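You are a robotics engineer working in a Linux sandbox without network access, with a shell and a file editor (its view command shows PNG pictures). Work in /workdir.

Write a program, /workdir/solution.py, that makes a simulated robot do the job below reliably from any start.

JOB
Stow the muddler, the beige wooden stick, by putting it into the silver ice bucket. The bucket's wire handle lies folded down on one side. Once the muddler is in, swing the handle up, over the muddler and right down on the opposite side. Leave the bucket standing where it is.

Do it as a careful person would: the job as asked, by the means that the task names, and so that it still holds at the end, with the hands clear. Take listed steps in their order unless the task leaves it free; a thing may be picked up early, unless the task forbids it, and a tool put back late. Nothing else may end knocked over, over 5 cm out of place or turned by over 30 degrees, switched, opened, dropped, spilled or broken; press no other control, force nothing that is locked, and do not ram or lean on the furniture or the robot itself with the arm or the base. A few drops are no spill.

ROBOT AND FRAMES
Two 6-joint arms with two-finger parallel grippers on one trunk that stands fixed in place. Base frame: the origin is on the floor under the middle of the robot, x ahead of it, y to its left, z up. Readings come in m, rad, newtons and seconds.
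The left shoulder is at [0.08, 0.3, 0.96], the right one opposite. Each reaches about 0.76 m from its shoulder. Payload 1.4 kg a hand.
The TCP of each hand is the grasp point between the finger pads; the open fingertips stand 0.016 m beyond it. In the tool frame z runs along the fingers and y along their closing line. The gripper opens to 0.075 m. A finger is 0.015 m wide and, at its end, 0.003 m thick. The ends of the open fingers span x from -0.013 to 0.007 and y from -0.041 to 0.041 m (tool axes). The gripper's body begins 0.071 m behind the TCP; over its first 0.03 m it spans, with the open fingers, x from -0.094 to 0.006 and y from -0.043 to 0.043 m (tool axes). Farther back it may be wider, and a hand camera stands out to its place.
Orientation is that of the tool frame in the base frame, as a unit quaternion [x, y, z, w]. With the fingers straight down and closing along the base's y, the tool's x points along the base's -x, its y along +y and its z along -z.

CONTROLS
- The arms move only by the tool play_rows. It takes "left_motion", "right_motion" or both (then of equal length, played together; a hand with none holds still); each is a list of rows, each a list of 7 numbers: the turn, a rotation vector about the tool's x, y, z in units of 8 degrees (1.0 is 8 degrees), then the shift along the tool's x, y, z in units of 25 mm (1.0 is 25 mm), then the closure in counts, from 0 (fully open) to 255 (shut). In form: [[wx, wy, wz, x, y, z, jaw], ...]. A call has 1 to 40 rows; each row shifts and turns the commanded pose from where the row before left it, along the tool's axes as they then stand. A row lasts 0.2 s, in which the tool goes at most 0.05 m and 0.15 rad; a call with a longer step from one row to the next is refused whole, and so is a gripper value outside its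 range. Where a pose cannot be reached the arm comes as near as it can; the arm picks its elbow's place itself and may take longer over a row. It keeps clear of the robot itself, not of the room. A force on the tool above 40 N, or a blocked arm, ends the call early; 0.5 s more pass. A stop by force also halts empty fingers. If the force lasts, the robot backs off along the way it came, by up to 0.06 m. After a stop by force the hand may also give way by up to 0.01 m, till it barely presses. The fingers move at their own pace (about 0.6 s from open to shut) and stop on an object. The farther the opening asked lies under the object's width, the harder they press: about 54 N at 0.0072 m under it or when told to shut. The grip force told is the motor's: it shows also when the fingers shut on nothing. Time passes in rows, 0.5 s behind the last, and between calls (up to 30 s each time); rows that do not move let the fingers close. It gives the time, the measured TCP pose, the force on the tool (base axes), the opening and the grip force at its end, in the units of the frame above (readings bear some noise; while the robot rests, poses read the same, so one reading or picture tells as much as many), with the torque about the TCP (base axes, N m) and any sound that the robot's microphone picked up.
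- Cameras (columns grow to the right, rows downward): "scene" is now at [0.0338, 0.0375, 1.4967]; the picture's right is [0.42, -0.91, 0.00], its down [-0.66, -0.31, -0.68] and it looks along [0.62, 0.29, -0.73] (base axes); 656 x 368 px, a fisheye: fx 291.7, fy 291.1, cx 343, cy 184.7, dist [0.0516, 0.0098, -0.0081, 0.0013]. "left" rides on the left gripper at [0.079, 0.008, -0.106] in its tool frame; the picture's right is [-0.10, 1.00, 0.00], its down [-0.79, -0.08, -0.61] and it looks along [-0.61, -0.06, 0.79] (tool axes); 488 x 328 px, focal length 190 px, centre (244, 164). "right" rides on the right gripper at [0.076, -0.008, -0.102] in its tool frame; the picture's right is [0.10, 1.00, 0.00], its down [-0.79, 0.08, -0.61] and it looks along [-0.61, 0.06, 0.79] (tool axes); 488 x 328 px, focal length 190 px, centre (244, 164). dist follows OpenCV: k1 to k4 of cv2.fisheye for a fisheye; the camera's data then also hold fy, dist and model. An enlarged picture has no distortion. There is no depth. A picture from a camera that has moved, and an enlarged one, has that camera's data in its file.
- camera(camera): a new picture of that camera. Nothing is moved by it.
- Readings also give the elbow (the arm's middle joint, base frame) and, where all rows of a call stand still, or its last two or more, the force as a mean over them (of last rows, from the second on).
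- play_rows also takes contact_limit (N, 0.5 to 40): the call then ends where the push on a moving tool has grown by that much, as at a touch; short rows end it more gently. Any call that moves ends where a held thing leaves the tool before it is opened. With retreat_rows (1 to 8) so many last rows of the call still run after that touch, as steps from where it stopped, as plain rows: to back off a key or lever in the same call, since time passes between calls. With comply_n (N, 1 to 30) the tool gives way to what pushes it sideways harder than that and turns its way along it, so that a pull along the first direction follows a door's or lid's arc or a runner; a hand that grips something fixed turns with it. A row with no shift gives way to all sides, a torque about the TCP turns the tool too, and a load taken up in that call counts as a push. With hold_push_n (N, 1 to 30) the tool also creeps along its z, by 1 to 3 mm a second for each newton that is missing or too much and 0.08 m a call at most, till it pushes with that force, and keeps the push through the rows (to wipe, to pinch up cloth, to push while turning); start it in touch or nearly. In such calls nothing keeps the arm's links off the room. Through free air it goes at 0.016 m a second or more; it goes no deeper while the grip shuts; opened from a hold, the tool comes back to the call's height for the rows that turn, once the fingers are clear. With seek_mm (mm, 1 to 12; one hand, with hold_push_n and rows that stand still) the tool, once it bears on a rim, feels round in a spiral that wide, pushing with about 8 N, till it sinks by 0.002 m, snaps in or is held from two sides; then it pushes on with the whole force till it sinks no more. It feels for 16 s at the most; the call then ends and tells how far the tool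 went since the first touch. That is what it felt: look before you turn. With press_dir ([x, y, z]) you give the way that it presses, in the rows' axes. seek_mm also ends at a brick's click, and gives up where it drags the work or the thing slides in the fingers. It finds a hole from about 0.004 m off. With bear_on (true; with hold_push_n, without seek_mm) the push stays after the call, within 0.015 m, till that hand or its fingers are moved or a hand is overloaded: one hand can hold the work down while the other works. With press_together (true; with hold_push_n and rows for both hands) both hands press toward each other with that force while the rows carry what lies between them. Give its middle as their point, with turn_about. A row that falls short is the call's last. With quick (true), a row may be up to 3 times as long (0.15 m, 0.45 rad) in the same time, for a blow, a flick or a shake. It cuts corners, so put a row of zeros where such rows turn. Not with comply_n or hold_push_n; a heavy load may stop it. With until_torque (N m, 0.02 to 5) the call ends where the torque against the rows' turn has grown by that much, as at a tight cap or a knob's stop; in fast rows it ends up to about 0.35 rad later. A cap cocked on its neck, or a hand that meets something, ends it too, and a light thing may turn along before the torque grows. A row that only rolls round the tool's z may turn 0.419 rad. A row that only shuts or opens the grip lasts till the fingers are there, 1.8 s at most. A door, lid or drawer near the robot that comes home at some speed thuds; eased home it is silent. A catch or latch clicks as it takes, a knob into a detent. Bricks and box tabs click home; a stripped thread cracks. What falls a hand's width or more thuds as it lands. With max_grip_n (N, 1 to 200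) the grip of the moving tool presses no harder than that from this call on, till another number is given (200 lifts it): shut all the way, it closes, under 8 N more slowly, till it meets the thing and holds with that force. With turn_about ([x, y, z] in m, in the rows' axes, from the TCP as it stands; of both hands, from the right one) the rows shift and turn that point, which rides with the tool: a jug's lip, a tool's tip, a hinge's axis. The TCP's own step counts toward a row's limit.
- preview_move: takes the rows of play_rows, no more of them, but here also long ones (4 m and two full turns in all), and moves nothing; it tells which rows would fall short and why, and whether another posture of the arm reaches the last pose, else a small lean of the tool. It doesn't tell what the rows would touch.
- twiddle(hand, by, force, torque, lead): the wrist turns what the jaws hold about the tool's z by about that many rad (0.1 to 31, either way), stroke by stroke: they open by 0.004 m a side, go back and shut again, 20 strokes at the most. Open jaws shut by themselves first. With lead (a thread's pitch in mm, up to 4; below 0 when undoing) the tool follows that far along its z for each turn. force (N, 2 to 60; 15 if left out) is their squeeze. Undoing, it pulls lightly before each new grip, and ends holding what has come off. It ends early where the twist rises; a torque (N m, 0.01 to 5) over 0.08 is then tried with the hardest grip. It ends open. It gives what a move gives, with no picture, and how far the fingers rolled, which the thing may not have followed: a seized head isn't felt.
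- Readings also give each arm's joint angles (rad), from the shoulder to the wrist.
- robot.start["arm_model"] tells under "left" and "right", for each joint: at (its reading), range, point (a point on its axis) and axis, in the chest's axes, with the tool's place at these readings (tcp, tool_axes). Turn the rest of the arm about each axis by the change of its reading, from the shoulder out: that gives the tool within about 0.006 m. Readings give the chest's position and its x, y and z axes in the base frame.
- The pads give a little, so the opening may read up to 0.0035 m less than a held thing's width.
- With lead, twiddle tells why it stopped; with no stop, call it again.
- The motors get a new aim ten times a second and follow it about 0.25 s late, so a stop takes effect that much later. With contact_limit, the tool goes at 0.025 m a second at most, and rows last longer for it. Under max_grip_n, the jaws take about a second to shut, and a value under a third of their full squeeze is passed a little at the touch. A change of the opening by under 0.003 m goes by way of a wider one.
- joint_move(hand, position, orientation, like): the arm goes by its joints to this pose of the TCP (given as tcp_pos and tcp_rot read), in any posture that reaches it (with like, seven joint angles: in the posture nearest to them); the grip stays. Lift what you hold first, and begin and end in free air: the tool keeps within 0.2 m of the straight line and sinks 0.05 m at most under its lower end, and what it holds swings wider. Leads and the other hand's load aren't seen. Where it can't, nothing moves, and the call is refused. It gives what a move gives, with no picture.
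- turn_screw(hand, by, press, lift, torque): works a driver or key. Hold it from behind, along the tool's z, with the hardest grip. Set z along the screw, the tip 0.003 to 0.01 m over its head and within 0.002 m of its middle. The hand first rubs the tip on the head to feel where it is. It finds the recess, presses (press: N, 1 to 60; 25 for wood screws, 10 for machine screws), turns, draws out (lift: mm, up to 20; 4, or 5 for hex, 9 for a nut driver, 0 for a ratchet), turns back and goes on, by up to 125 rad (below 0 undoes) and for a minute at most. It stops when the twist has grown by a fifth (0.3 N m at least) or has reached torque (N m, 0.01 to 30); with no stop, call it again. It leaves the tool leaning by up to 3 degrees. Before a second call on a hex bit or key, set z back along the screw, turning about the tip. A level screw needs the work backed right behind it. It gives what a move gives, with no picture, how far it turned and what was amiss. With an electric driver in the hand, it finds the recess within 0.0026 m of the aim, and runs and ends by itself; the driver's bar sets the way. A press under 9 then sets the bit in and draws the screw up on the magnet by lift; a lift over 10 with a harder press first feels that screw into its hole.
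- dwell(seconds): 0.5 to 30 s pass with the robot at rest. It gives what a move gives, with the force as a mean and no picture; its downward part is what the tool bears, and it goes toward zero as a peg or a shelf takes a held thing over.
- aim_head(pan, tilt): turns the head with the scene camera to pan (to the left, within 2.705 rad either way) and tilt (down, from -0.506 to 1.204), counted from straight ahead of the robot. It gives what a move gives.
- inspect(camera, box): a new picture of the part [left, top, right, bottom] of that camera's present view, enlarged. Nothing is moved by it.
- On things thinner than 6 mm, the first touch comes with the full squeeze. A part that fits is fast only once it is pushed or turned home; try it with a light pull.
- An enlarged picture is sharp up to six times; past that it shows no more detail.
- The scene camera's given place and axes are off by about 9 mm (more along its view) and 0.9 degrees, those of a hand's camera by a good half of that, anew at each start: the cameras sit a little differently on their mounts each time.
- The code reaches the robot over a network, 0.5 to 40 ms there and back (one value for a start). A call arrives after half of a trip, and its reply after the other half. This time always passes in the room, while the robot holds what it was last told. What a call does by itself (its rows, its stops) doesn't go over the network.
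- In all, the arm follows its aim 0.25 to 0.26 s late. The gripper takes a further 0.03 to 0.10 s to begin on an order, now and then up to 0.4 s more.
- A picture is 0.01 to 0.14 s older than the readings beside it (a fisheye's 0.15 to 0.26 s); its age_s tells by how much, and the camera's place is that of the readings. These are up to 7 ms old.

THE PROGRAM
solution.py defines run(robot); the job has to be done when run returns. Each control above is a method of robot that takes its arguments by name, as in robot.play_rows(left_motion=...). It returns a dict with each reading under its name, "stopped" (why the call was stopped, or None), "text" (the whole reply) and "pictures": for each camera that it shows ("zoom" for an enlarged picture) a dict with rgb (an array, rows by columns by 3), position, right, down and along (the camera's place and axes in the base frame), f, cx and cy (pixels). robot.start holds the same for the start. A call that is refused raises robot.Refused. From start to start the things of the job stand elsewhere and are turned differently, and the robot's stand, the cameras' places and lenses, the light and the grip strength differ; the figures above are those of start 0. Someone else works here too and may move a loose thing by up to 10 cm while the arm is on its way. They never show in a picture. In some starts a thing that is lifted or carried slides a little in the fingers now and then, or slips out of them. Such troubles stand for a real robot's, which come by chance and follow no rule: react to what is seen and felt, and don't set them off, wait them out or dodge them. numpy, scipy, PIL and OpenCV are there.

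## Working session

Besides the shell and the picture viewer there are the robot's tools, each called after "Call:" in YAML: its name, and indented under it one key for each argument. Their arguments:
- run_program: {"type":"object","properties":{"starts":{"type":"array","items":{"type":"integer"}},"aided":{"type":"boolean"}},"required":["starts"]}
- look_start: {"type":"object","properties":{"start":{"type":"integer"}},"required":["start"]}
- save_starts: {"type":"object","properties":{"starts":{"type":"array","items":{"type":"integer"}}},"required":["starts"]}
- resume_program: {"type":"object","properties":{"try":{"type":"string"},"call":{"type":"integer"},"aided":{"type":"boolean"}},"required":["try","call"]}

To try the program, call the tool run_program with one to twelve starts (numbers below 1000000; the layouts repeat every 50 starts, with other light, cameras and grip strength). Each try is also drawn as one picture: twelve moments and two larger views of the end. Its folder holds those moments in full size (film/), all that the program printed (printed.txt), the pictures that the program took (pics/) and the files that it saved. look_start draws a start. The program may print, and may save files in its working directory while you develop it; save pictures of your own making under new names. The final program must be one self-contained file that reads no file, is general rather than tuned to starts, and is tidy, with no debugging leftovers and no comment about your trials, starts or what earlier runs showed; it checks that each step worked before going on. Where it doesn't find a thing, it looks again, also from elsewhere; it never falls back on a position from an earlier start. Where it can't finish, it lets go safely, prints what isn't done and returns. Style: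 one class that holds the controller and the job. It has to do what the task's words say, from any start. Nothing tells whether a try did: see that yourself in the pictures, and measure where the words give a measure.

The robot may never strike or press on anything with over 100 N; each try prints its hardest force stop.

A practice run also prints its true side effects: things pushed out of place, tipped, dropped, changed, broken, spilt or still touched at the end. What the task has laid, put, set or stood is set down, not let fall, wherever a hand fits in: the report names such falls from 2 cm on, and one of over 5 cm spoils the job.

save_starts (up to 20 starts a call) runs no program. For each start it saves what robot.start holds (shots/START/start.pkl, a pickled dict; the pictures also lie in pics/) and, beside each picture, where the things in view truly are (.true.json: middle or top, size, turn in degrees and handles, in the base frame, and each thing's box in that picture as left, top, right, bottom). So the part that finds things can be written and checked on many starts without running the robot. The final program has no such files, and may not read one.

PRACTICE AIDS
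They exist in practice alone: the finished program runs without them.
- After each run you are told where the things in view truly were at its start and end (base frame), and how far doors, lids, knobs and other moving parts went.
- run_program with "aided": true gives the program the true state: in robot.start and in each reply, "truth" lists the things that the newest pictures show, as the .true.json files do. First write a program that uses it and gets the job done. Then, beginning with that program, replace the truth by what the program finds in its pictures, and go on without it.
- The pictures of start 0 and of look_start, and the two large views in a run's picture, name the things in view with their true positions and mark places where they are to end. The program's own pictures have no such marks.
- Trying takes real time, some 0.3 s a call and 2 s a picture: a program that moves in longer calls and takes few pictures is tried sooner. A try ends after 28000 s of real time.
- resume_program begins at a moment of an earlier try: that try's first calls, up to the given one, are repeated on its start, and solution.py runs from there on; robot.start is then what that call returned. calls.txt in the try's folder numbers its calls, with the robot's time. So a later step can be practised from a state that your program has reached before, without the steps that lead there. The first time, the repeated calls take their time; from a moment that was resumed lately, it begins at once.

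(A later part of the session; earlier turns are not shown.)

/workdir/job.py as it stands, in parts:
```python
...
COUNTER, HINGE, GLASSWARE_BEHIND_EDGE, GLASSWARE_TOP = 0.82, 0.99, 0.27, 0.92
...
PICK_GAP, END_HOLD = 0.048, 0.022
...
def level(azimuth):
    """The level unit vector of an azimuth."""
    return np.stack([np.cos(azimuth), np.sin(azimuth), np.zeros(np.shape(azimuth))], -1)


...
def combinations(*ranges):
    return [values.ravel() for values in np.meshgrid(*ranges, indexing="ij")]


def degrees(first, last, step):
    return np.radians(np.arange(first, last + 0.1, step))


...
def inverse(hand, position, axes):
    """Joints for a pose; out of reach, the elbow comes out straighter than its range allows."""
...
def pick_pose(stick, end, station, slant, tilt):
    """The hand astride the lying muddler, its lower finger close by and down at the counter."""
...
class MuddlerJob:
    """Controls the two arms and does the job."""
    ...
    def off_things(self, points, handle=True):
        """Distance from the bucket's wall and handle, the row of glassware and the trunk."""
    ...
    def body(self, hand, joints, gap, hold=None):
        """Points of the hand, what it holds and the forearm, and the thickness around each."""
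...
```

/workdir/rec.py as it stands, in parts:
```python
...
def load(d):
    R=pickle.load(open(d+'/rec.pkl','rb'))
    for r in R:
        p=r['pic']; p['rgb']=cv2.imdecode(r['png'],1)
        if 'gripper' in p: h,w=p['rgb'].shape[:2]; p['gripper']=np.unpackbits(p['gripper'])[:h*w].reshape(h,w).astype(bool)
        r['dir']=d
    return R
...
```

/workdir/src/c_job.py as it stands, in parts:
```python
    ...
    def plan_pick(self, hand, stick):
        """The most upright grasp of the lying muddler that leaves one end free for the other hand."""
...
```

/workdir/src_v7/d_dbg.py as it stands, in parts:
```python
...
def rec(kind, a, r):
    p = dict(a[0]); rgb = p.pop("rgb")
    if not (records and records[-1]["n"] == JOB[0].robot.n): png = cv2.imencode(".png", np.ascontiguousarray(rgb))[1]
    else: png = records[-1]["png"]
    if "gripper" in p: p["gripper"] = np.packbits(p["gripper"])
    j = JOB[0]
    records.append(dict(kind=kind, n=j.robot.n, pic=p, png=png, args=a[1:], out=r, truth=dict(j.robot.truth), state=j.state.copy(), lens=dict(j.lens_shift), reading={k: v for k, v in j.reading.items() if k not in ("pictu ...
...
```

```bash
cd /workdir; cat src/c_job.py
```

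```text
    # ------------------------------------------------------------------------ taking the muddler

    def plan_pick(self, hand, stick):
        """The most upright grasp of the lying muddler that leaves one end free for the other hand."""
        slants = np.r_[degrees(35, 105, 5), degrees(-105, -35, 5)]
        choices = combinations([1, -1], np.arange(-0.08, 0.001, 0.02), slants, degrees(-50, 50, 5))
        _, station, slant, tilt = choices
        position, axes, rising = pick_pose(stick, *choices)
        joints = np.stack([inverse(hand, position + rising * height, axes) for height in (0, 0.05)], 1)
        margin = self.margin(hand, joints).min(1)
        able = np.flatnonzero(margin > 0.06)
        points, thickness = self.body(hand, joints[able], PICK_GAP)
        room = (self.off_things(points) - thickness).min((1, 2))
        height = (points[:, 0, thickness > 0.006, 2] - thickness[thickness > 0.006]).min(1) - COUNTER
        cost = (tilt / 0.35)**2 + ((station + 0.02) / 0.05)**2 + (np.abs(slant) - 1.3)**2
        cost = cost[able] + 0.1 / margin[able] + np.exp((0.015 - room) / 0.006) + np.exp((0.012 - height) / 0.005)
        cost += self.random.uniform(0, 2 * self.setbacks, len(cost))
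        cost[(room < 0.005) | (height < 0.006)] = np.inf
        if not np.isfinite(cost).any():
            return np.inf, None
        return cost.min(), [choice[able[cost.argmin()]] for choice in choices]

    def sight_lying(self, hand, stick):
        """The lying muddler as a hand camera sees it, if it is near the guess; else None."""
        picture, guess = self.look(hand), np.r_[stick[0][:2], COUNTER + 0.012]
        fits = [fit_stick(picture, (guess, way * stick[1]), (0.025, 0.004, 0.1, 0.015), 0.04) for way in (1, -1)]
        (middle, axis), share = max(fits, key=lambda fit: fit[1])
        return (middle, unit(axis * [1, 1, 0])) if share > 0.7 and abs(middle[2] - COUNTER - 0.013) < 0.02 else None

    def come_astride(self, hand, stick, plan):
        """Lowers the open hand over the muddler, looking at it on the way in case it is moved.

        Gives the muddler as last seen, and whether the hand got down around it.
        """
        self.grip(hand, PICK_GAP)
        for height in (0.05, 0.028, 0.0):
            position, axes, rising = pick_pose(stick, *plan)
            if self.margin(hand, inverse(hand, position, axes)) < -0.05:
                return stick, False
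            if height == 0.05:
                self.travel(hand, inverse(hand, position + rising * height, axes))
            elif height:
                self.slide(hand, position + rising * height, axes, 0.3)
            else:
                self.slide(hand, position - UP * (0.006 + 0.016 * abs(axes[2, 1])), axes, 0.2)
            expected, stick = stick, self.sight_lying(hand, stick)
            if stick is None:
                return None, False
            moved = stick_points(stick) - stick_points(expected)
            if np.hypot(norm(np.cross(moved, stick[1])), 0.35 * moved @ stick[1]).max() > 0.008 + 0.3 * height:
                return stick, False
        return stick, True

    def close_on(self, hand, stick):
        """Shuts slowly and in one go, as the muddler rolls; a tilted hand sinks with its lower fingertip."""
        position, axes = self.pose(hand)
        closing = axes[:, 1]
        sinking = UP * abs(closing[2]) * (PICK_GAP / 2 - PROFILE[:, 1].min())
        amiss = (stick[0] - position + sinking) @ closing
        centring = closing * [1, 1, 0] * amiss / (1 - closing[2]**2)
        self.slide(hand, self.aimed(hand)[0] + centring - 0.4 * sinking, speed=0.1)
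        self.grip(hand, 0, 5)
        self.grip(hand, 0)

    def pick(self, hand, stick):
        """Lifts the muddler from the counter."""
        for _ in range(3):
            plan = self.plan_pick(hand, stick)[1]
            if plan is None:
                raise RuntimeError("the muddler lies out of reach")
            stick, astride = self.come_astride(hand, stick, plan)
            if astride:
                self.close_on(hand, stick)
                if self.holding(hand):
                    self.note_hold(hand, stick)
                    self.back_off(hand, 0.05, 0.3, pick_pose(stick, *plan)[2])
                    self.check_hold(hand)
                    return
                self.grip(hand, PICK_GAP)
            if self.pose(hand)[0][2] < COUNTER + 0.045:
                self.back_off(hand, 0.05)
            if stick is None:
                break
        raise RuntimeError("the muddler could not be picked up")

    def plan_handover(self, giver, slant):
        """Joints for the giver, and the end and spin at which the other hand takes the muddler."""
        taker, (middle, axis) = OTHER[giver], self.held[giver]
        joints = self.random.uniform([-1, -0.6, 0.6, -1.35, -1.35, -1.9], [1, 1.4, 2.6, 1.35, 1.35, 1.9], (400000, 6))
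        position, axes, _ = forward(giver, joints)
        centres = position + axes @ middle
        near = np.all((centres > [self.edge + 0.01, -0.3, 0.9]) & (centres < [self.edge + 0.22, 0.3, 1.16]), 1)
        joints, position, axes, centres = (np.repeat(part[near], 6, 0) for part in (joints, position, axes, centres))
        end, spin = self.random.choice([1, -1], len(joints)), self.random.uniform(-np.pi, np.pi, len(joints))
        taking, taking_axes = end_pose((centres, axes @ axis), end, slant, spin)
        giving = np.stack([joints, inverse(giver, position - 0.045 * axes[..., 2], axes)], 1)
        taking = np.stack([inverse(taker, taking - back * taking_axes[..., 2], taking_axes) for back in (0, 0.05)], 1)
        margin = np.minimum(self.margin(giver, giving).min(1), self.margin(taker, taking).min(1))
        able = np.flatnonzero(margin > 0.12)[:3000]
        first, thickness = self.body(giver, giving[able, 0], PICK_GAP)
        second = self.body(taker, taking[able, 0], PICK_GAP)[0]
        apart = (nearest(first, second) - thickness).min(1) - 0.008
        room = np.inf
        for hand, poses, hold in ((giver, giving, self.held[giver]), (taker, taking, None)):
            points, thickness = self.body(hand, poses[able], PICK_GAP, hold)
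            distance = np.minimum(self.off_things(points), points[..., 2] - COUNTER) - thickness
            room = np.minimum(room, distance.min((1, 2)))
        cost = 0.3 / margin[able] + np.exp((0.025 - apart) / 0.008) + np.exp((0.025 - room) / 0.008)
        cost += (centres[able, 2] - COUNTER) / 0.1 + np.maximum(self.edge + 0.09 - centres[able, 0], 0) / 0.04
        if len(able) == 0 or cost.min() > 20:
            raise RuntimeError("no way to pass the muddler from hand to hand")
        best = able[cost.argmin()]
        return joints[best], end[best], spin[best]

    def hand_over(self, giver, slant):
        """Passes the muddler to the other hand, which takes it by one end."""
        taker = OTHER[giver]
        goal, end, spin = self.plan_handover(giver, slant)
        self.travel(giver, goal, 0.7)
        self.check_hold(giver)
        stick = self.held_stick(giver)
        self.grip(taker, PICK_GAP)
        for back in (0.05, 0.02, 0.0):
            position, axes = end_pose(stick, end, slant, spin)
            if back == 0.05:
                self.travel(taker, inverse(taker, position - back * axes[:, 2], axes))
            else:
                self.slide(taker, position - back * axes[:, 2], axes, 0.3)
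            stick = self.sight_stick(taker, stick, (0.005, 0.005, 0.04, 0.04), 0.03) or stick
        self.grip(taker, 0)
        if not self.holding(taker):
            raise RuntimeError(f"the {taker} hand missed the muddler")
        self.note_hold(taker, stick)
        del self.held[giver]
        self.grip(giver, PICK_GAP)
        self.back_off(giver, 0.045)
        self.park(giver)
        self.check_hold(taker)

    # ----------------------------------------------------------------------------- putting it in

    def let_go(self, hand):
        """Opens the fingers a little at first, so that the muddler settles between them."""
        del self.held[hand]
        self.grip(hand, self.reading[hand + "_finger_gap"] + 0.006)
        self.grip(hand, PICK_GAP)

    def plan_entry(self, hand, hold):
        """The cost of the best way to lean the muddler in, with its azimuth, spin, first and last lean.

        The foot aims between two of the six cubes of ice around the floor, and shuns places where it met ice.
        """
        azimuths = self.side + degrees(0, 359, 15 if self.icy else 60)
        choices = [choice[:, None] for choice in combinations(azimuths, degrees(0, 355, 5),
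                                                              degrees(35, 55, 10), degrees(22, 36, 2))]
        position, axes = entry_pose(hold, np.linspace(0, 1, 9), *choices)
        joints = inverse(hand, self.bucket + position, axes)
        leaving = inverse(hand, self.bucket + position[:, -1] - 0.04 * axes[:, -1, :, 2], axes[:, -1])
        joints = np.concatenate([joints, leaving[:, None]], 1)
        margin = self.margin(hand, joints).min(1)
        able = np.flatnonzero(margin > 0.04)
        if len(able) == 0:
            return np.inf, None
        points, thickness = self.body(hand, joints[able, -4:], PICK_GAP)
        room = (self.off_things(points) - thickness).min((1, 2))
        azimuth, _, first_lean, last_lean = (choice[able, 0] for choice in choices)
        cost = 0.15 / margin[able] + np.exp((0.015 - room) / 0.006) + first_lean - 10 * (last_lean - 0.25)
        cost += 1 - np.cos(6 * (azimuth - self.side))
        cost += sum(4 * np.exp(50 * (np.cos(azimuth - icy) - 1)) for icy in self.icy)
        return cost.min(), [choice[able[cost.argmin()], 0] for choice in choices]

    def best_slant(self, hand):
        """How the muddler should point from the fingers, so that it can be put in."""
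        def cost(slant):
            axis = np.array([np.sin(slant), 0, np.cos(slant)])
            return self.plan_entry(hand, (axis * (LENGTH / 2 - END_HOLD), axis))[0]
        slants = degrees(10, 40, 5)
        costs = np.array([cost(slant) for slant in slants])
        return slants[1 + np.argmin(costs[:-2] + costs[1:-1] + costs[2:])]

    def put_in(self, hand):
        """Leans the held muddler into the bucket, sets its foot down on the floor and lets go."""
        def path(*shares):
            position, axes = entry_pose(self.held[hand], np.linspace(*shares, 8), *plan)
            return inverse(hand, self.bucket + position, axes)

        surveyed = False
        for _ in range(4):
            cost, plan = self.plan_entry(hand, self.held[hand])
            if cost > 20:
                raise RuntimeError("no way to lean the muddler into the bucket")
            self.travel(hand, path(0, 0)[0], 0.7)
            bucket, axis = self.bucket, self.held[hand][1]
            self.check_hold(hand)
            if self.sight_bucket(hand) is None and not surveyed:
                self.survey(hand, 1)
                surveyed = True
            elif norm(self.bucket - bucket) < 0.015 and norm(self.held[hand][1] - axis) < 0.1:
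                break
        else:
            raise RuntimeError("the bucket or the muddler will not keep its place")
        self.follow(hand, path(0, 0.35), 0.4)
        self.check_hold(hand)
        self.sight_bucket(hand)
        self.follow(hand, path(0.35, 0.75), 0.3)
        self.sight_bucket(hand)
        self.follow(hand, path(0.75, 1), 0.15)
        if self.pose(hand)[0][2] > self.aimed(hand)[0][2] + 0.012 and len(self.icy) < 4:
            self.icy.append(plan[0])
            self.follow(hand, path(1, 0), 0.3)
            raise RuntimeError("ice holds the muddler's foot up")
        self.let_go(hand)
        self.back_off(hand, 0.04)

    def lay_down(self, hand):
        """Lays the held muddler on the counter, as flat as the hand allows."""
        middle, axis = self.held[hand]
        azimuth, spin, slope, x, y = combinations(degrees(0, 345, 15), degrees(0, 345, 15), degrees(-30, 30, 5),
                                                  [0.11, 0.15], SIDE[hand] * np.array([0.1, 0.2, 0.3, 0.4]))
        axes = around(turned(level(azimuth), UP, slope), spin) @ around(axis, np.array(0.0)).T
        height = COUNTER + 0.013 + np.abs(np.sin(slope)) * LENGTH / 2
        position = np.stack([self.edge + x, y, height], 1) - axes @ middle
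        joints = np.stack([inverse(hand, position + height * UP, axes) for height in (0, 0.05)], 1)
        able = np.flatnonzero(self.margin(hand, joints).min(1) > 0.06)
        points, thickness = self.body(hand, joints[able, 0], PICK_GAP)
        able = able[((points[..., 2] - thickness).min(1) > COUNTER) & (self.room(hand, joints[able, 1]) > 0.015)]
        if len(able) == 0:
            raise RuntimeError("no place to lay the muddler down")
        best = able[np.argmin(np.abs(slope[able]) + 0.02 * norm(joints[able, 1] - self.joints(hand)))]
        self.travel(hand, joints[best, 1], 0.7)
        self.slide(hand, position[best] - 0.012 * UP, speed=0.2)
        self.let_go(hand)
        self.back_off(hand, 0.04)

    def look_inside(self, hand):
        """Looks down into the bucket, from up to three places, and tells whether the muddler is there."""
        self.grip(hand, OPEN)
        joints = self.viewpoints(hand)
        position, axes, _ = forward(hand, joints)
        steepness = unit(position + axes @ LENS - self.bucket)[:, 2]
        cost = norm(joints - self.joints(hand)) - 20 * np.minimum(steepness, 0.96)
        for _ in range(3):
            goal = joints[cost.argmin()]
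            cost += 3 * (norm(joints - goal) < 0.8)
            self.travel(hand, goal)
            self.sight_bucket(hand)
            picture = self.look(hand)
            opening = np.zeros(picture["gripper"].shape, np.uint8)
            rim = project(picture, self.bucket + RIM_TOP * UP + 0.082 * level(degrees(0, 350, 10)))
            cv2.fillConvexPoly(opening, cv2.convexHull(np.round(rim).astype(np.int32)), 1)
            if np.sum((wood_patches(picture)[0] > 0) & (opening > 0) & ~picture["gripper"]) > 150:
                return True
        return False

    # -------------------------------------------------------------------------------- the handle

    def swing_course(self, hand, along, flip):
        """The cheapest run of rolls and skews through the swing, for one hand and hold; None if there is none."""
        roll, skew = combinations(degrees(-140, 60, 10), degrees(-60, 60, 12))
        near = (np.abs(roll[:, None] - roll) < 0.36) & (np.abs(skew[:, None] - skew) < 0.22)
        costs, courses, before, best = None, None, None, (np.inf, None)
        for tilt in SWING:
            position, axes = handle_pose(self.side, along, flip, tilt, roll, skew)
            joints = inverse(hand, self.bucket + position, axes)
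            margin = self.margin(hand, joints)
            if tilt in SWING[[0, -1]]:
                backed_off = inverse(hand, self.bucket + position - 0.03 * axes[..., 2], axes)
                margin = np.minimum(margin, self.margin(hand, backed_off))
            able = margin > 0.08
            if tilt > 0.7:
                able &= (roll > -0.2) & (roll < 0.9) & (np.abs(skew) < 0.85)
            if costs is not None:
                able &= near[:, before[0]].any(1)
            able = np.flatnonzero(able)
            points, thickness = self.body(hand, joints[able], max(handle_gap(tilt), 0.012))
            room = self.off_things(points, handle=False) - thickness
            wire = self.bucket + wire_points(self.side, min(tilt, FOLDED), degrees(-90, 90, 6))[0]
            room = np.minimum(room, np.where(thickness > 0.004, nearest(points, wire) - thickness - 0.004, 1)).min(1)
            cost = np.where(room > 0, 0.03 / margin[able] + 0.3 * np.exp(-np.maximum(room, 0) / 0.004), np.inf)
            too_steep = roll[able] - np.interp(tilt, [0.85, 1.6], [0, 0.7])
            if tilt > 0.7:
                cost += (np.maximum(too_steep, 0) / 0.25)**2
            if tilt > 1.2:
                cost += 2 * skew[able]**2 + 3 * too_steep**2
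            course = able[:, None]
            if costs is not None and len(able):
                steps = nearest(joints[able][:, None], before[1][:, None, None]).T[0]**2
                totals = np.where(near[np.ix_(able, before[0])] & (steps < 0.35), costs + 2 * steps, np.inf)
                cost, course = cost + totals.min(1), np.hstack([courses[totals.argmin(1)], course])
            viable = np.isfinite(cost)
            if not viable.any():
                break
            costs, courses, before = cost[viable], course[viable], (able[viable], joints[able[viable]])
            if tilt < -0.7:
                total = costs.min() + 14 * (tilt - SWING[-1]) + 6 * (1 / np.cos(along) - 1)
                course = courses[costs.argmin()]
                best = min(best, (total, (hand, along, flip, SWING[:len(course)], roll[course], skew[course])),
                           key=lambda entry: entry[0])
        return best

    def swing(self):
        """Raises the handle on a fingertip, then carries it over and down in a light pinch."""
        plans = [self.swing_course(hand, along, flip)
                 for hand in SIDE for along in degrees(-60, 60, 15) for flip in (1, -1)]
        plan = min(plans, key=lambda entry: entry[0])[1]
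        if plan is None:
            raise RuntimeError("the handle is out of reach")
        hand, along, flip, tilts, rolls, skews = plan
        overlap = OVERLAP + 0.0022 * (self.misses % 4)

        def poses(first, last):
            tilt = np.linspace(first, last, 30)
            roll, skew = (np.interp(-tilt, -tilts, ndimage.gaussian_filter1d(turns, 0.6)) for turns in (rolls, skews))
            position, axes = handle_pose(self.side, along, flip, tilt, roll, skew, overlap)
            return self.bucket + position, axes

        def start():
            return [part[0] for part in poses(tilts[0], tilts[0])]

        def check_pinch():
            """If the handle was left standing up, empty fingers go on and push it down."""
            if self.reading[hand + "_finger_gap"] > 0.007:
                raise RuntimeError("what the fingers hold is too thick for the handle")
            if self.folded and self.reading[hand + "_finger_gap"] < 0.0015:
                self.misses += 1
                raise RuntimeError("the handle is not between the fingers")

        self.park(OTHER[hand])
        self.grip(hand, float(handle_gap(tilts[0])))
        rise = np.clip(0.033 - self.lens_over_rim(hand, *start()), 0, 0.05)
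        for back, up in ((0.04, 0.05), (0.028, rise), (0.014, 0.0)):
            position, axes = start()
            position = position - back * unit(axes[:, 2] * [1, 1, 0]) + up * UP
            if back == 0.04:
                self.travel(hand, inverse(hand, position, axes))
            else:
                self.slide(hand, position, axes, 0.3)
            self.check_bucket(hand)
        self.slide(hand, *start(), 0.2)
        self.spread[-2:, -2:] += 0.006**2 * np.eye(2)
        try:
            self.follow(hand, inverse(hand, *poses(tilts[0], PINCH_AT + 0.01)), 0.2,
                        handle_gap(np.linspace(tilts[0], PINCH_AT + 0.01, 30)))
            self.grip(hand, 0, 2)
            check_pinch()
            self.follow(hand, inverse(hand, *poses(PINCH_AT, tilts[-1])), 0.4)
            check_pinch()
        finally:
            self.grip(hand, float(np.clip(2.5 * self.reading[hand + "_finger_gap"], 0.012, 0.06)))
            self.back_off(hand, 0.03, 0.2)

    # ----------------------------------------------------------------------------------- the job

    def draw_back(self):
        """Opens the hands that hold nothing, backs them off whatever is near, and parks them."""
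        for hand in SIDE:
            if hand not in self.held:
                if self.gap[hand] == 0:
                    self.grip(hand, self.reading[hand + "_finger_gap"] + 0.012)
                if self.room(hand, self.joints(hand)) < (0.025 if self.held else 0.005):
                    self.back_off(hand, 0.045)
                try:
                    self.park(hand)
                except RuntimeError:
                    self.back_off(hand, 0.03)
                    self.park(hand)

    def get_bearings(self):
        """Finds the bucket, and whether and on which side its handle lies folded, with all cameras."""
        def note_handle():
            seen = handle_side(evidence)
            self.folded, self.side = seen is not None, known if seen is None else seen

        known, evidence = self.side, self.find_bucket()
        note_handle()
        for hand in SIDE:
            evidence += self.survey(hand, 3)
            self.park(hand)
            note_handle()

    def prepare(self):
        """Calibrates cameras and arms on the fingertips and the bucket."""
        for hand in SIDE:
            self.calibrate_lens(hand)
        self.get_bearings()
        if not self.folded:
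            raise RuntimeError("the bucket's handle is not to be seen")
        self.first_side = self.side

    def stow(self):
        """Takes the muddler, from wherever it now is, and puts it in the bucket."""
        if not self.held:
            stick = self.find_muddler()
            if stick is None:
                if self.look_inside("left"):
                    return
                raise RuntimeError("the muddler is not to be seen")
            self.pick(min(SIDE, key=lambda hand: self.plan_pick(hand, stick)[0] + 6 * (hand == "left")), stick)
        for _ in range(3):
            (hand,) = self.held
            if self.plan_entry(hand, self.held[hand])[0] < 8:
                break
            self.hand_over(hand, self.best_slant(OTHER[hand]))
        (hand,) = self.held
        self.put_in(hand)
        if not self.look_inside(hand):
            raise RuntimeError("the muddler is not seen in the bucket")

    def handle_at(self, side, tolerance):
        """Whether the head camera shows the handle folded down on that side."""
        self.draw_back()
        seen = handle_side(self.find_bucket())
        return seen is not None and np.cos(seen - side) > np.cos(tolerance)

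    def fold_over(self):
        """Swings the handle over; after a setback, or if the bucket seems turned, all cameras look first."""
        if self.setbacks or not self.handle_at(self.side, 0.25):
            self.get_bearings()
            if self.folded and np.cos(self.side - self.first_side) < 0:
                return
        self.swing()
        if not self.handle_at(self.side + np.pi, 0.5):
            raise RuntimeError("the handle does not lie on the other side")

    def attempt(self, step, tries):
        """Does a step, starting it afresh after each setback."""
        self.setbacks = 0
        while True:
            try:
                if self.setbacks:
                    self.draw_back()
                return step()
            except self.troubles:
                self.setbacks += 1
                if self.setbacks == tries:
                    raise

    def run(self):
        """Does the whole job, or lets go safely and says what is left."""
        undone = ["the muddler is not in the bucket", "the handle is not swung over"]
        try:
            self.attempt(self.prepare, 3)
            self.attempt(self.stow, 14)
            del undone[0]
            self.attempt(self.fold_over, 7)
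            print("Done: the muddler is in the bucket and the handle lies on the other side.")
        except self.troubles as trouble:
            print(f"Not done: {'; '.join(undone)} ({trouble}).")
            for hand in list(self.held):
                with suppress(*self.troubles):
                    self.lay_down(hand)
            with suppress(*self.troubles):
                self.draw_back()


def run(robot):
    MuddlerJob(robot).run()
```

```bash
cd /workdir; cat reachmap.py; cat src/x_reach.py; cat src/d_dbg.py; cat brief.py
```

```text
from job import *
import job,pickle,sys
class R: 
    start=pickle.load(open('shots/0/start.pkl','rb')); Refused=ValueError
j=MuddlerJob(R); j.state[-2:]=0.652,0.087
for edge in (0.53,9):
    j.edge=edge; print('edge',edge)
    for x in (0.74,0.76,0.78,0.79,0.80,0.81,0.82,0.83):
        print(x,' '.join(''.join('#' if np.isfinite(j.plan_pick('right',(np.array([x,y,0.833]),level(np.radians(a))))[0]) else '.' for a in range(0,180,15)) for y in (-0.12,-0.22,-0.32)))


def run(robot):
    job = MuddlerJob(Spy(robot)); JOB.append(job)
    job.state[-2:] = 0.58, 0.13
    job.edge = 0.49
    def show(tag, h):
        (p, a), (s, b) = job.pose(h), job.aimed(h)
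        print(tag, (1000 * (p - s)).round(), np.degrees(Rotation.from_matrix(b.T @ a).as_rotvec()).round(1), job.reading["t"], job.reading["stopped"], job.reading[h + "_finger_gap"])
    for h in SIDE:
        job.park(h); show("parked", h)
        job.grip(h, 0.03)
        V = job.viewpoints(h)
        p, a = job.sent[h]
        job.sent[h] = p + [0, 0, 0.02], a @ Rotation.from_rotvec([0.04, 0.04, 0]).as_matrix()
        job.park(h, 0.05); show("corrupt", h)
        job.adrift.add(h)
        job.travel(h, V[len(V) // 2]); show("anchored", h); print(job.reading["text"][:200])
        job.travel(h, V[0]); show("next", h)
        job.adrift.add(h)
        job.park(h); show("anchored", h)
        job.travel(h, V[-1]); show("next", h)
        job.park(h); show("next", h)


# ---- debugging wrapper
import time, traceback, pickle, functools
np.set_printoptions(precision=4, suppress=True, linewidth=220)
_log = open("log.txt", "w")
_depth = [0]
def L(*a):
    print("  " * _depth[0], *a, file=_log, flush=True)
def fmt(v):
    if isinstance(v, (tuple, list)): return "(" + ", ".join(fmt(x) for x in v) + ")"
    if isinstance(v, dict): return "{..}"
    if isinstance(v, (float, np.floating)): return "%.4f" % v
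    if isinstance(v, np.ndarray) and v.size > 20: return "arr%s" % (v.shape,)
    return str(v)
class Spy:
    def __init__(s, robot):
        s.r, s.start, s.Refused, s.n, s.truth, s.pics = robot, robot.start, robot.Refused, 0, {}, 0
        s.note(robot.start)
    def note(s, r):
        for t in r.get("truth", []) or []: s.truth[t["name"]] = t
    def __getattr__(s, name):
        def call(**k):
            r = getattr(s.r, name)(**k); s.n += 1; s.note(r)
            if r.get("stopped") or "out of reach" in r["text"] or "sound" in r["text"].lower(): L("!!", s.n, name, r.get("stopped"), [l for l in r["text"].split("\n") if "reach" in l or "sound" in l.lower()])
            return r
        return call
def true_stick(job):
    t = job.robot.truth.get("muddler")
    return t and (t["centre"], t["yaw"], t["tilt"])
def wrap(name, extra=None, head=False):
    f = getattr(MuddlerJob, name)
    def g(self, *a, **k):
        if head: L(">", name, fmt(a), "call", self.robot.n, "t", self.reading["t"]); _depth[0] += 1
        t0 = time.process_time()
        try: r = f(self, *a, **k)
        except Exception as e:
            if name in ("stow", "fold_over", "prepare", "draw_back"): L("EXC", name, repr(e), traceback.extract_tb(e.__traceback__)[-1].lineno)
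            raise
        finally:
            if head: _depth[0] -= 1
        L("<" if head else "-", name, "#%d" % self.robot.n, fmt(r) if r is not None or not head else "", extra(self, *a, **k) if extra else "", "%.1fs" % (time.process_time() - t0))
        return r
    setattr(MuddlerJob, name, g)
def binfo(s, *a):
    t, h = s.robot.truth.get("ice bucket"), s.robot.truth.get("ice bucket handle")
    return "B %s true %s side %s bias %s" % (s.bucket[:2], t and (t["centre"], (t["yaw"] + 90) % 360 - 180, t["tilt"], h and h["now"]), s.side is not None and round(np.degrees(s.side)), (np.degrees(s.bias[a[0]]).round(1),) if a else "")
_fs, _fb = fit_stick, fit_bucket
shares = []
records, JOB = [], []
def rec(kind, a, r):
    p = dict(a[0]); rgb = p.pop("rgb")
    if not (records and records[-1]["n"] == JOB[0].robot.n): png = cv2.imencode(".png", np.ascontiguousarray(rgb))[1]
    else: png = records[-1]["png"]
    if "gripper" in p: p["gripper"] = np.packbits(p["gripper"])
    j = JOB[0]
    records.append(dict(kind=kind, n=j.robot.n, pic=p, png=png, args=a[1:], out=r, truth=dict(j.robot.truth), state=j.state.copy(), lens=dict(j.lens_shift), reading={k: v for k, v in j.reading.items() if k not in ("pictures", "truth", "arm_model")}))
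def fit_stick(*a):
    r = _fs(*a); shares.append(round(r[1], 2)); rec("stick", a, r); return r
def fit_bucket(*a):
    r = _fb(*a); shares.append(round(float(r[2]), 2)); rec("bucket", a, r); return r
def sh():
    r = list(shares); shares.clear(); return r
for n in ("pick", "hand_over", "put_in", "swing", "stow", "fold_over", "prepare", "get_bearings", "draw_back", "survey", "look_inside"): wrap(n, head=True)
wrap("handle_at"); wrap("let_go", lambda s, h: (s.reading["stopped"], s.pose(h)[0]))
wrap("calibrate_lens", lambda s, h: s.lens_shift[h])
wrap("find_bucket", lambda s, *a: (binfo(s), sh())); wrap("sight_bucket", lambda s, h: (binfo(s, h), sh()))
for n in ("find_muddler", "sight_lying", "sight_stick"): wrap(n, lambda s, *a: ("true", true_stick(s), sh()))
wrap("check_hold", lambda s, h: fmt(s.held.get(h)))
for n in ("plan_pick", "plan_handover", "plan_entry", "best_slant"): wrap(n)
wrap("grip", lambda s, h, *a: (h, a, s.reading[h + "_finger_gap"], s.reading[h + "_gripper_force"], "F", s.reading[h + "_force"]))
_sc = MuddlerJob.swing_course
def sc(s, *a):
    r = _sc(s, *a)
    if r[1] is not None and r[0] < sc.best: sc.best = r[0]; L("course %.1f" % r[0], r[1][0], np.degrees(r[1][1]).round(), r[1][2], np.degrees(r[1][3][-1]).round(), np.degrees(r[1][4]).round().astype(int), np.degrees(r[1][5]).round().astype(int))
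    return r
sc.best = np.inf
MuddlerJob.swing_course = sc
_follow = MuddlerJob.follow
def follow(s, hand, path, *a, **k):
    before = inverse(hand, *s.read_pose(hand))
    trim = s.trim[hand].copy()
    _follow(s, hand, path, *a, **k)
    MOVES.append(dict(hand=hand, speed=a[0] if a else 1, before=before, aim=s.aim[hand].copy(), lead=s.lead[hand].copy(), trim=trim, read=inverse(hand, *s.read_pose(hand)), n=s.robot.n))
    want = forward(hand, s.aim[hand] + s.bias[hand])[0]
    if IN and s.robot.start.get("truth"):
        s.robot.camera(camera=hand); t, h = s.robot.truth["ice bucket"], s.robot.truth["ice bucket handle"]; L("  TRUE", t["centre"], t["yaw"], t["tilt"], h["now"])
    L(". follow", hand, "#%d" % s.robot.n, want.round(3), "err", ((s.pose(hand)[0] - want) * 1000).round(1), "F", s.reading[hand + "_force"], "gap", s.reading[hand + "_finger_gap"])
MuddlerJob.follow = follow
IN, MOVES = [], []
_swing = MuddlerJob.swing
def swing(s, *a):
    IN.append(1); sc.best = np.inf
    try: return _swing(s, *a)
    finally: IN.clear()
MuddlerJob.swing = swing
def run(robot):
    job = MuddlerJob(Spy(robot))
    JOB.append(job)
    try: job.run()
    except Exception: L(traceback.format_exc()); print(traceback.format_exc().split(chr(10))[-2])
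    pickle.dump(MOVES, open("moves.pkl", "wb"))
    pickle.dump(records, open("rec.pkl", "wb"))
    L("END t", job.reading["t"], "calls", job.robot.n)
import sys,glob,re
for d in sorted(glob.glob('runs/%s_start*'%sys.argv[1]),key=lambda x:int(x.split('start')[1])):
    T=open(d+'/log.txt').read().split('\n'); print('==',d[5:],[l for l in T if 'END' in l])
    for l in T:
        if re.search('EXC|!!|Error|sight_\w+ #\d+ None',l): print('  ',l.strip()[:170])
    c=[l for l in T if 'course' in l]
    if c and len(sys.argv)>2:
        print('  ',c[-1].strip()[:40],re.findall(r'side (-?\d+)',[l for l in T if 'side' in l][-1]))
        tr=[re.sub(r', 0.91\d\]','',l.split('TRUE')[1]).replace('[','').replace('0.','').replace('.0','').replace(',','') for l in T if 'TRUE' in l]; print('  ','|'.join(t for i,t in enumerate(tr) if i==0 or i>2))
```

```bash
cd /workdir; cat > reach2.py <<'E'
from job import *
import job,pickle,sys
class R: 
    start=pickle.load(open('shots/0/start.pkl','rb')); Refused=ValueError
j=MuddlerJob(R); j.state[-2:]=0.652,0.087
j.edge=0.53
def best(stick, stations, slants, tilts, heights, hand='right'):
    choices = combinations([1, -1], stations, slants, tilts)
    position, axes, rising = pick_pose(stick, *choices)
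    joints = np.stack([inverse(hand, position + rising * h, axes) for h in heights], 1)
    margin = j.margin(hand, joints).min(1)
    able=np.flatnonzero(margin>-0.05)
    if not len(able): return -9,None
    points, thickness = j.body(hand, joints[able], PICK_GAP)
    room = (j.off_things(points) - thickness).min((1, 2))
    height = (points[:, 0, thickness > 0.006, 2] - thickness[thickness > 0.006]).min(1) - COUNTER
    ok=(room>0.005)&(height>0.006)
    if not ok.any(): return -8,None
    i=able[ok][margin[able][ok].argmax()]
    return margin[i],[np.round(c[i] if k<2 else np.degrees(c[i]),2) for k,c in enumerate(choices)], joints[i,0]
S0=np.r_[degrees(35,105,5),degrees(-105,-35,5)]
S1=np.r_[degrees(20,160,5),degrees(-160,-20,5)]
for x in (0.78,0.80,0.82,0.84):
  for a in (60,80,90,100,120):
    st=(np.array([x,-0.217,0.833]),level(np.radians(a)))
    r0=best(st,np.arange(-0.08,0.001,0.02),S0,degrees(-50,50,5),(0,0.05))
    r1=best(st,np.arange(-0.08,0.001,0.02),S1,degrees(-70,70,5),(0,0.05))
    print(x,a,round(r0[0],2),r0[1],'|',round(r1[0],2),r1[1], np.round(r1[2],2) if len(r1)>2 else '')
E
python3 -W ignore reach2.py
```

```text
0.78 60 0.81 [np.int64(1), np.float64(-0.08), np.float64(-45.0), np.float64(-50.0)] | 0.82 [np.int64(1), np.float64(-0.08), np.float64(-55.0), np.float64(-55.0)] [ 0.08  0.96  1.41 -0.31  0.09 -1.24]
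0.78 80 0.48 [np.int64(1), np.float64(-0.08), np.float64(-60.0), np.float64(-50.0)] | 0.64 [np.int64(1), np.float64(-0.04), np.float64(-75.0), np.float64(-60.0)] [ 0.14  1.07  1.22 -0.21 -0.01 -1.42]
0.78 90 0.29 [np.int64(1), np.float64(-0.08), np.float64(-75.0), np.float64(-50.0)] | 0.58 [np.int64(-1), np.float64(-0.02), np.float64(105.0), np.float64(60.0)] [ 0.19  1.1   1.14 -0.17  0.1  -1.48]
0.78 100 0.24 [np.int64(-1), np.float64(-0.04), np.float64(-75.0), np.float64(50.0)] | 0.56 [np.int64(1), np.float64(-0.04), np.float64(105.0), np.float64(-60.0)] [ 0.02  1.1   1.14 -0.16 -0.13  1.49]
0.78 120 0.61 [np.int64(-1), np.float64(-0.08), np.float64(-55.0), np.float64(50.0)] | 0.7 [np.int64(-1), np.float64(-0.08), np.float64(-80.0), np.float64(60.0)] [ 0.09  1.04  1.26 -0.21  0.2   1.36]
0.8 60 0.65 [np.int64(1), np.float64(-0.08), np.float64(-45.0), np.float64(-50.0)] | 0.7 [np.int64(1), np.float64(-0.08), np.float64(-55.0), np.float64(-55.0)] [ 0.08  1.03  1.26 -0.23  0.09 -1.24]
0.8 80 0.25 [np.int64(1), np.float64(-0.08), np.float64(-60.0), np.float64(-50.0)] | 0.58 [np.int64(1), np.float64(-0.08), np.float64(-75.0), np.float64(-60.0)] [ 0.06  1.1   1.14 -0.17  0.05 -1.45]
0.8 90 -9 None | -8 None 
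0.8 100 -9 None | 0.44 [np.int64(-1), np.float64(-0.04), np.float64(-75.0), np.float64(60.0)] [ 0.16  1.17  1.   -0.08 -0.25  1.57]
0.8 120 0.42 [np.int64(-1), np.float64(-0.08), np.float64(-55.0), np.float64(50.0)] | 0.6 [np.int64(-1), np.float64(-0.08), np.float64(-75.0), np.float64(60.0)] [ 0.11  1.09  1.16 -0.18  0.1   1.37]
0.82 60 0.47 [np.int64(1), np.float64(-0.08), np.float64(-45.0), np.float64(-50.0)] | 0.53 [np.int64(1), np.float64(-0.08), np.float64(-55.0), np.float64(-55.0)] [ 0.07  1.12  1.09 -0.14  0.1  -1.24]
0.82 80 -9 None | -8 None 
0.82 90 -9 None | -8 None 
0.82 100 -9 None | -8 None 
0.82 120 0.18 [np.int64(-1), np.float64(-0.08), np.float64(-50.0), np.float64(50.0)] | 0.41 [np.int64(-1), np.float64(-0.08), np.float64(-75.0), np.float64(60.0)] [ 0.11  1.19  0.97 -0.08  0.1   1.37]
0.84 60 -8 None | -8 None 
0.84 80 -9 None | -8 None 
0.84 90 -9 None | -8 None 
0.84 100 -9 None | -8 None 
0.84 120 -9 None | -8 None 
```

```bash
cd /workdir; python3 inside2.py 054_start313 054_start317 054_start321; cat inside2.py
```

```text
# the hand picture that looks most steeply down into the bucket, after the muddler was let go
import sys,glob,json,numpy as np
from PIL import Image,ImageDraw
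ims=[]
for a in sys.argv[1:]:
    d='runs/'+a; F=sorted(glob.glob(d+'/pics/*_left.json')); Z=sorted(glob.glob(d+'/pics/*_zoom.json'))
    n=lambda f:int(f.split('/')[-1].split('_')[0])
    # the last hand picture before the second-last head zoom
    f=[f for f in F if n(f)<n(Z[-2])][-1]
    im=Image.open(f[:-4]+'png').convert('RGB'); ImageDraw.Draw(im).text((4,4),a+' '+f.split('/')[-1],fill=(255,0,255)); ims.append(im)
W=Image.new('RGB',(488*min(3,len(ims)),328*((len(ims)+2)//3)))
for k,i in enumerate(ims): W.paste(i,(k%3*488,k//3*328))
W.save('o.png')
```

View /workdir/o.png

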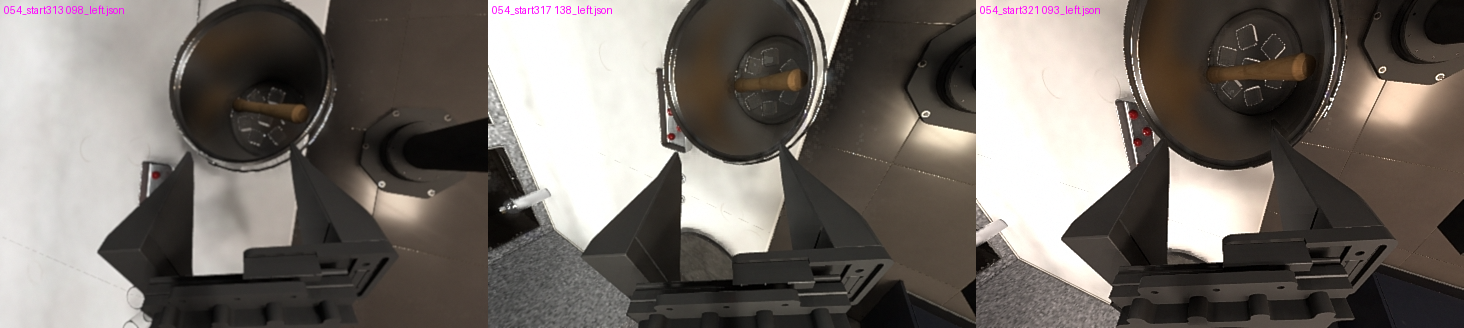

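```bash
cd /workdir; ls runs/058_start331 | head -20; grep -n -E "find_muddler|plan_pick|EXC|sight_lying|> pick|< pick" runs/058_start331/log.txt | cut -c1-220 | head -30; head -c 600 runs/058_start331/calls.txt; ls runs/058_start331/film
```

```text
calls.txt
film
film.png
log.txt
moves.pkl
pics
printed.txt
rec.pkl
solution.py
29:   - find_muddler #30 ([ 0.7247 -0.1698  0.833 ], [0.2759 0.9612 0.    ]) ('true', ([0.732, -0.173, 0.834], -108.0, 0), [0.62, 0.93]) 0.6s
30:   - plan_pick #30 (inf, None)  0.0s
31:   - plan_pick #30 (2.9032, (1, -0.0200, -0.8727, -0.5236))  0.0s
32:   > pick (right, ([ 0.7247 -0.1698  0.833 ], [0.2759 0.9612 0.    ])) call 30 t 84.2
33:     - plan_pick #30 (2.9032, (1, -0.0200, -0.8727, -0.5236))  0.0s
36:     - sight_lying #33 None ('true', ([0.803, -0.217, 0.834], -100.0, 36), [0.0, 0.0]) 0.1s
37:   EXC stow RuntimeError('the muddler could not be picked up') 990
43:   - find_muddler #38 ([ 0.7953 -0.2131  0.833 ], [ 0.161  0.987 -0.   ]) ('true', ([0.803, -0.217, 0.834], -100.0, 36), [0.96, 0.62]) 0.5s
44:   - plan_pick #38 (inf, None)  0.0s
45:   - plan_pick #38 (inf, None)  0.0s
46:   > pick (left, ([ 0.7953 -0.2131  0.833 ], [ 0.161  0.987 -0.   ])) call 38 t 103.5
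47:     - plan_pick #38 (inf, None)  0.0s
48:   EXC stow RuntimeError('the muddler lies out of reach') 976
54:   - find_muddler #43 ([ 0.7952 -0.213   0.833 ], [ 0.159   0.9873 -0.    ]) ('true', ([0.803, -0.217, 0.834], -100.0, 36), [0.96, 0.62]) 0.5s
55:   - plan_pick #43 (inf, None)  0.0s
56:   - plan_pick #43 (inf, None)  0.0s
57:   > pick (left, ([ 0.7952 -0.213   0.833 ], [ 0.159   0.9873 -0.    ])) call 43 t 107.4
58:     - plan_pick #43 (inf, None)  0.0s
59:   EXC stow RuntimeError('the muddler lies out of reach') 976
65:   - find_muddler #48 ([ 0.7953 -0.2131  0.833 ], [ 0.1602  0.9871 -0.    ]) ('true', ([0.803, -0.217, 0.834], -100.0, 36), [0.94, 0.61]) 0.5s
66:   - plan_pick #48 (inf, None)  0.0s
67:   - plan_pick #48 (inf, None)  0.0s
68:   > pick (left, ([ 0.7953 -0.2131  0.833 ], [ 0.1602  0.9871 -0.    ])) call 48 t 111.3
69:     - plan_pick #48 (inf, None)  0.0s
70:   EXC stow RuntimeError('the muddler lies out of reach') 976
76:   - find_muddler #53 ([ 0.795 -0.213  0.833], [ 0.1598  0.9871 -0.    ]) ('true', ([0.803, -0.217, 0.834], -100.0, 36), [0.96, 0.64]) 0.6s
77:   - plan_pick #53 (inf, None)  0.0s
78:   - plan_pick #53 (inf, None)  0.0s
79:   > pick (left, ([ 0.795 -0.213  0.833], [ 0.1598  0.9871 -0.    ])) call 53 t 115.2
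80:     - plan_pick #53 (inf, None)  0.0s
1 3.1 s play_rows
2 3.1 s camera
3 3.1 s inspect
4 6.1 s play_rows
5 6.2 s camera
6 6.2 s inspect
7 7.5 s aim_head
8 7.5 s camera
9 7.9 s inspect
10 12.6 s play_rows
11 12.7 s camera
12 20.5 s play_rows
13 20.5 s camera
14 30.8 s play_rows
15 39.4 s play_rows
16 40.7 s play_rows
17 40.7 s camera
18 50.8 s play_rows
19 53.1 s play_rows
20 59.1 s play_rows
21 59.1 s camera
22 68.0 s play_rows
23 70.2 s play_rows
24 70.2 s camera
25 75.5 s play_rows
26 75.5 s camera
27 83.2 s play_rows
28 84.2 s aim_head
29 84.2 s camera
30 84.3 s inspect
31 86.0 s play_rows
32 93.6 s play_rows
33 93.6 s camera
300_0s.png
01_13s.png
02_31s.png
03_59s.png
04_76s.png
05_94s.png
06_104s.png
07_115s.png
08_123s.png
09_135s.png
10_143s.png
11_153s.png
```

```bash
cd /workdir; sed -i 's/slants, degrees(-50, 50, 5))/slants, degrees(-60, 60, 5))/' src/c_job.py; ./mk.sh; python3 -W ignore reachmap.py; tail -5 runs/058_start331/log.txt | cut -c1-200
```

```text
edge 0.53
0.74 ############ ############ ############
0.76 ############ ############ ############
0.78 #.########## ############ ############
0.79 #.########## ############ .###########
0.8 #.####.##### ######.##### .#####.#####
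0.81 #.####..#### .#####.##### .#####.#####
0.82 ...##...#### ..###...#### .####...####
0.83 ...##....### ..###...#### .####...####
edge 9
0.74 ############ ############ ############
0.76 ############ ############ ############
0.78 #.########## ############ ############
0.79 #.########## ############ .###########
0.8 #.########## ############ .###########
0.81 #.########## .########### .###########
0.82 ...####.#### ..########## .###########
0.83 ...###...### ..########## .###########
 > draw_back () call 98 t 150.5
   . follow left #99 [0.44 0.43 1.  ] err [-2.6 -2.6  1.1] F [0.6, 0.4, 0.8] gap 0.0749
   . follow right #100 [ 0.44 -0.43  1.  ] err [-2.7 -0.3  0.2] F [0.4, -0.8, -0.5] gap 0.0481
 < draw_back #100   0.1s
 END t 153.4 calls 100
```

View /workdir/runs/058_start331/film/07_115s.png

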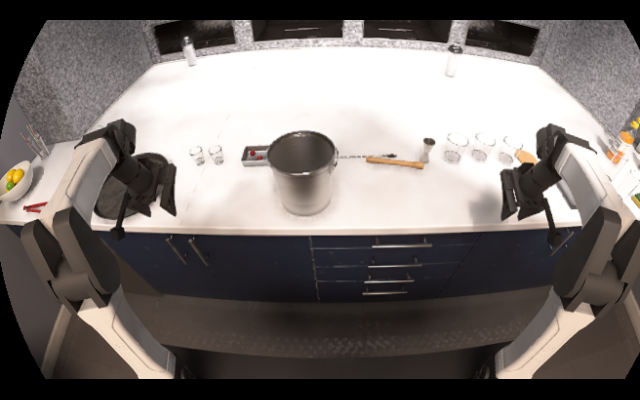

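Call:
resume_program:
  try: "058_start331"
  call: 35
  aided: true

```text
start 331: the program ran to its end; ended at 518 s after 141 calls; force stops 0; side effects: none; picture: runs/059_start331/film.png
truly, at the start (base frame, m): muddler middle [0.732, -0.173, 0.834], turned -108.0 degrees; ice bucket middle [0.652, 0.087, 0.915], turned 62.0 degrees; top tool unit drawer middle [0.78, -0.222, 0.692], slid to 0.0 (shut 0.0, open 0.475); jigger middle [0.83, -0.335, 0.864], turned -90.0 degrees
truly, at the end (base frame, m): muddler middle [0.803, -0.217, 0.834], turned -100.0 degrees; ice bucket middle [0.652, 0.087, 0.915], turned 62.0 degrees; ice bucket handle middle [0.708, 0.056, 0.987], turned to 93.0 degrees (shut 93.0, open -93.0); shot glass middle [0.835, 0.43, 0.85], turned -90.0 degrees; shot glass middle [0.835, 0.51, 0.85], turned -90.0 degrees; jigger middle [0.83, -0.335, 0.864], turned -90.0 degrees; tumbler middle [0.845, -0.45, 0.866], turned -90.0 degrees
truly, parts that move: top tool unit drawer slides from 0 (shut) to 475 (open) mm: 0 at the start, 0 to 0 on the way, 0 at the end; second tool unit drawer slides from 0 (shut) to 475 (open) mm: 0 at the start, 0 to 0 on the way, 0 at the end; ice bucket handle turns from 93 (shut) to -93 (open) degrees: 93 at the start, 93 to 93 on the way, 93 at the end
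Not done: the muddler is not in the bucket; the handle is not swung over (the muddler lies out of reach).
```

```bash
cd /workdir; grep -n -E "find_muddler|plan_pick|EXC|sight_lying|> pick|< pick" runs/059_start331/log.txt | cut -c1-220 | head -12; python3 - <<'E'
import pickle,numpy as np
R=pickle.load(open('/workdir/runs/059_start331/rec.pkl','rb'))
print(len(R))
E
cat > reach3.py <<'E'
from job import *
import job,pickle,sys,glob,json
from PIL import Image
class R: 
    start=pickle.load(open('shots/0/start.pkl','rb')); Refused=ValueError
f=sorted(glob.glob('runs/059_start331/pics/*_scene.json'))[1]
p=json.load(open(f)); print({k:v for k,v in p.items() if k!='rgb'})
E
python3 reach3.py
```

```text
29:   - find_muddler #31 ([ 0.7952 -0.2131  0.833 ], [ 0.1596  0.9872 -0.    ]) ('true', ([0.803, -0.217, 0.834], -100.0, 36), [0.62, 0.94]) 0.7s
30:   - plan_pick #31 (inf, None)  0.0s
31:   - plan_pick #31 (13.6452, (1, -0.0800, -1.3963, -0.9599))  0.0s
32:   > pick (right, ([ 0.7952 -0.2131  0.833 ], [ 0.1596  0.9872 -0.    ])) call 31 t 188.5
33:     - plan_pick #31 (13.6452, (1, -0.0800, -1.3963, -0.9599))  0.0s
36:     - sight_lying #34 ([ 0.8242 -0.1975  0.8314], [0.127  0.9919 0.    ]) ('true', ([0.803, -0.217, 0.834], -100.0, 36), [1.0, 0.7]) 0.8s
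37:     - plan_pick #34 (inf, None)  0.0s
38:   EXC stow RuntimeError('the muddler lies out of reach') 976
44:   - find_muddler #39 ([ 0.7954 -0.2131  0.833 ], [ 0.1562  0.9877 -0.    ]) ('true', ([0.803, -0.217, 0.834], -100.0, 36), [0.62, 0.94]) 0.6s
45:   - plan_pick #39 (inf, None)  0.0s
46:   - plan_pick #39 (14.3149, (1, -0.0800, -1.4835, -0.9599))  0.0s
47:   > pick (right, ([ 0.7954 -0.2131  0.833 ], [ 0.1562  0.9877 -0.    ])) call 39 t 211.3
65
{'position': [0.0407, -0.0, 1.4944], 'right': [-0.0004, -1.0, 0.0], 'down': [-0.7501, 0.0003, -0.6613], 'along': [0.6613, -0.0002, -0.7501], 'f': 291.7, 'cx': 343.0, 'cy': 184.7, 'fy': 291.1, 'dist': [0.0516, 0.0098, -0.0081, 0.0013], 'model': 'fisheye', 'age_s': 0.214}
```

```bash
cd /workdir; python3 - <<'E'
s=open('src/c_job.py').read()
s=s.replace('''        """Lifts the muddler from the counter."""
        for _ in range(3):
            plan = self.plan_pick(hand, stick)[1]
''','''        """Lifts the muddler from the counter."""
        plan = None
        for _ in range(3):
            plan = self.plan_pick(hand, stick)[1] or plan
''')
open('src/c_job.py','w').write(s)
E
./mk.sh
```

```text
(no output)
```

Call:
resume_program:
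  try: "058_start331"
  call: 35
  aided: true

```text
start 331: the program ran to its end; ended at 498 s after 165 calls; force stops 0; side effects: none; picture: runs/060_start331/film.png
truly, at the start (base frame, m): muddler middle [0.732, -0.173, 0.834], turned -108.0 degrees; ice bucket middle [0.652, 0.087, 0.915], turned 62.0 degrees; top tool unit drawer middle [0.78, -0.222, 0.692], slid to 0.0 (shut 0.0, open 0.475); jigger middle [0.83, -0.335, 0.864], turned -90.0 degrees
truly, at the end (base frame, m): muddler middle [0.823, -0.219, 0.832], turned -98.0 degrees; ice bucket middle [0.652, 0.087, 0.915], turned 62.0 degrees; ice bucket handle middle [0.708, 0.056, 0.987], turned to 93.0 degrees (shut 93.0, open -93.0); shot glass middle [0.835, 0.43, 0.85], turned -90.0 degrees; shot glass middle [0.835, 0.51, 0.85], turned -90.0 degrees; jigger middle [0.83, -0.335, 0.864], turned -90.0 degrees; tumbler middle [0.845, -0.45, 0.866], turned -90.0 degrees; cocktail cherry middle [0.829, 0.266, 0.833], turned -40.0 degrees
truly, parts that move: top tool unit drawer slides from 0 (shut) to 475 (open) mm: 0 at the start, 0 to 0 on the way, 0 at the end; ice bucket handle turns from 93 (shut) to -93 (open) degrees: 93 at the start, 93 to 93 on the way, 93 at the end; second tool unit drawer slides from 0 (shut) to 475 (open) mm: 0 at the start, 0 to 0 on the way, 0 at the end; third tool unit drawer slides from 0 (shut) to 475 (open) mm: 0 at the start, 0 to 0 on the way, 0 at the end
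Not done: the muddler is not in the bucket; the handle is not swung over (the muddler lies out of reach).
```

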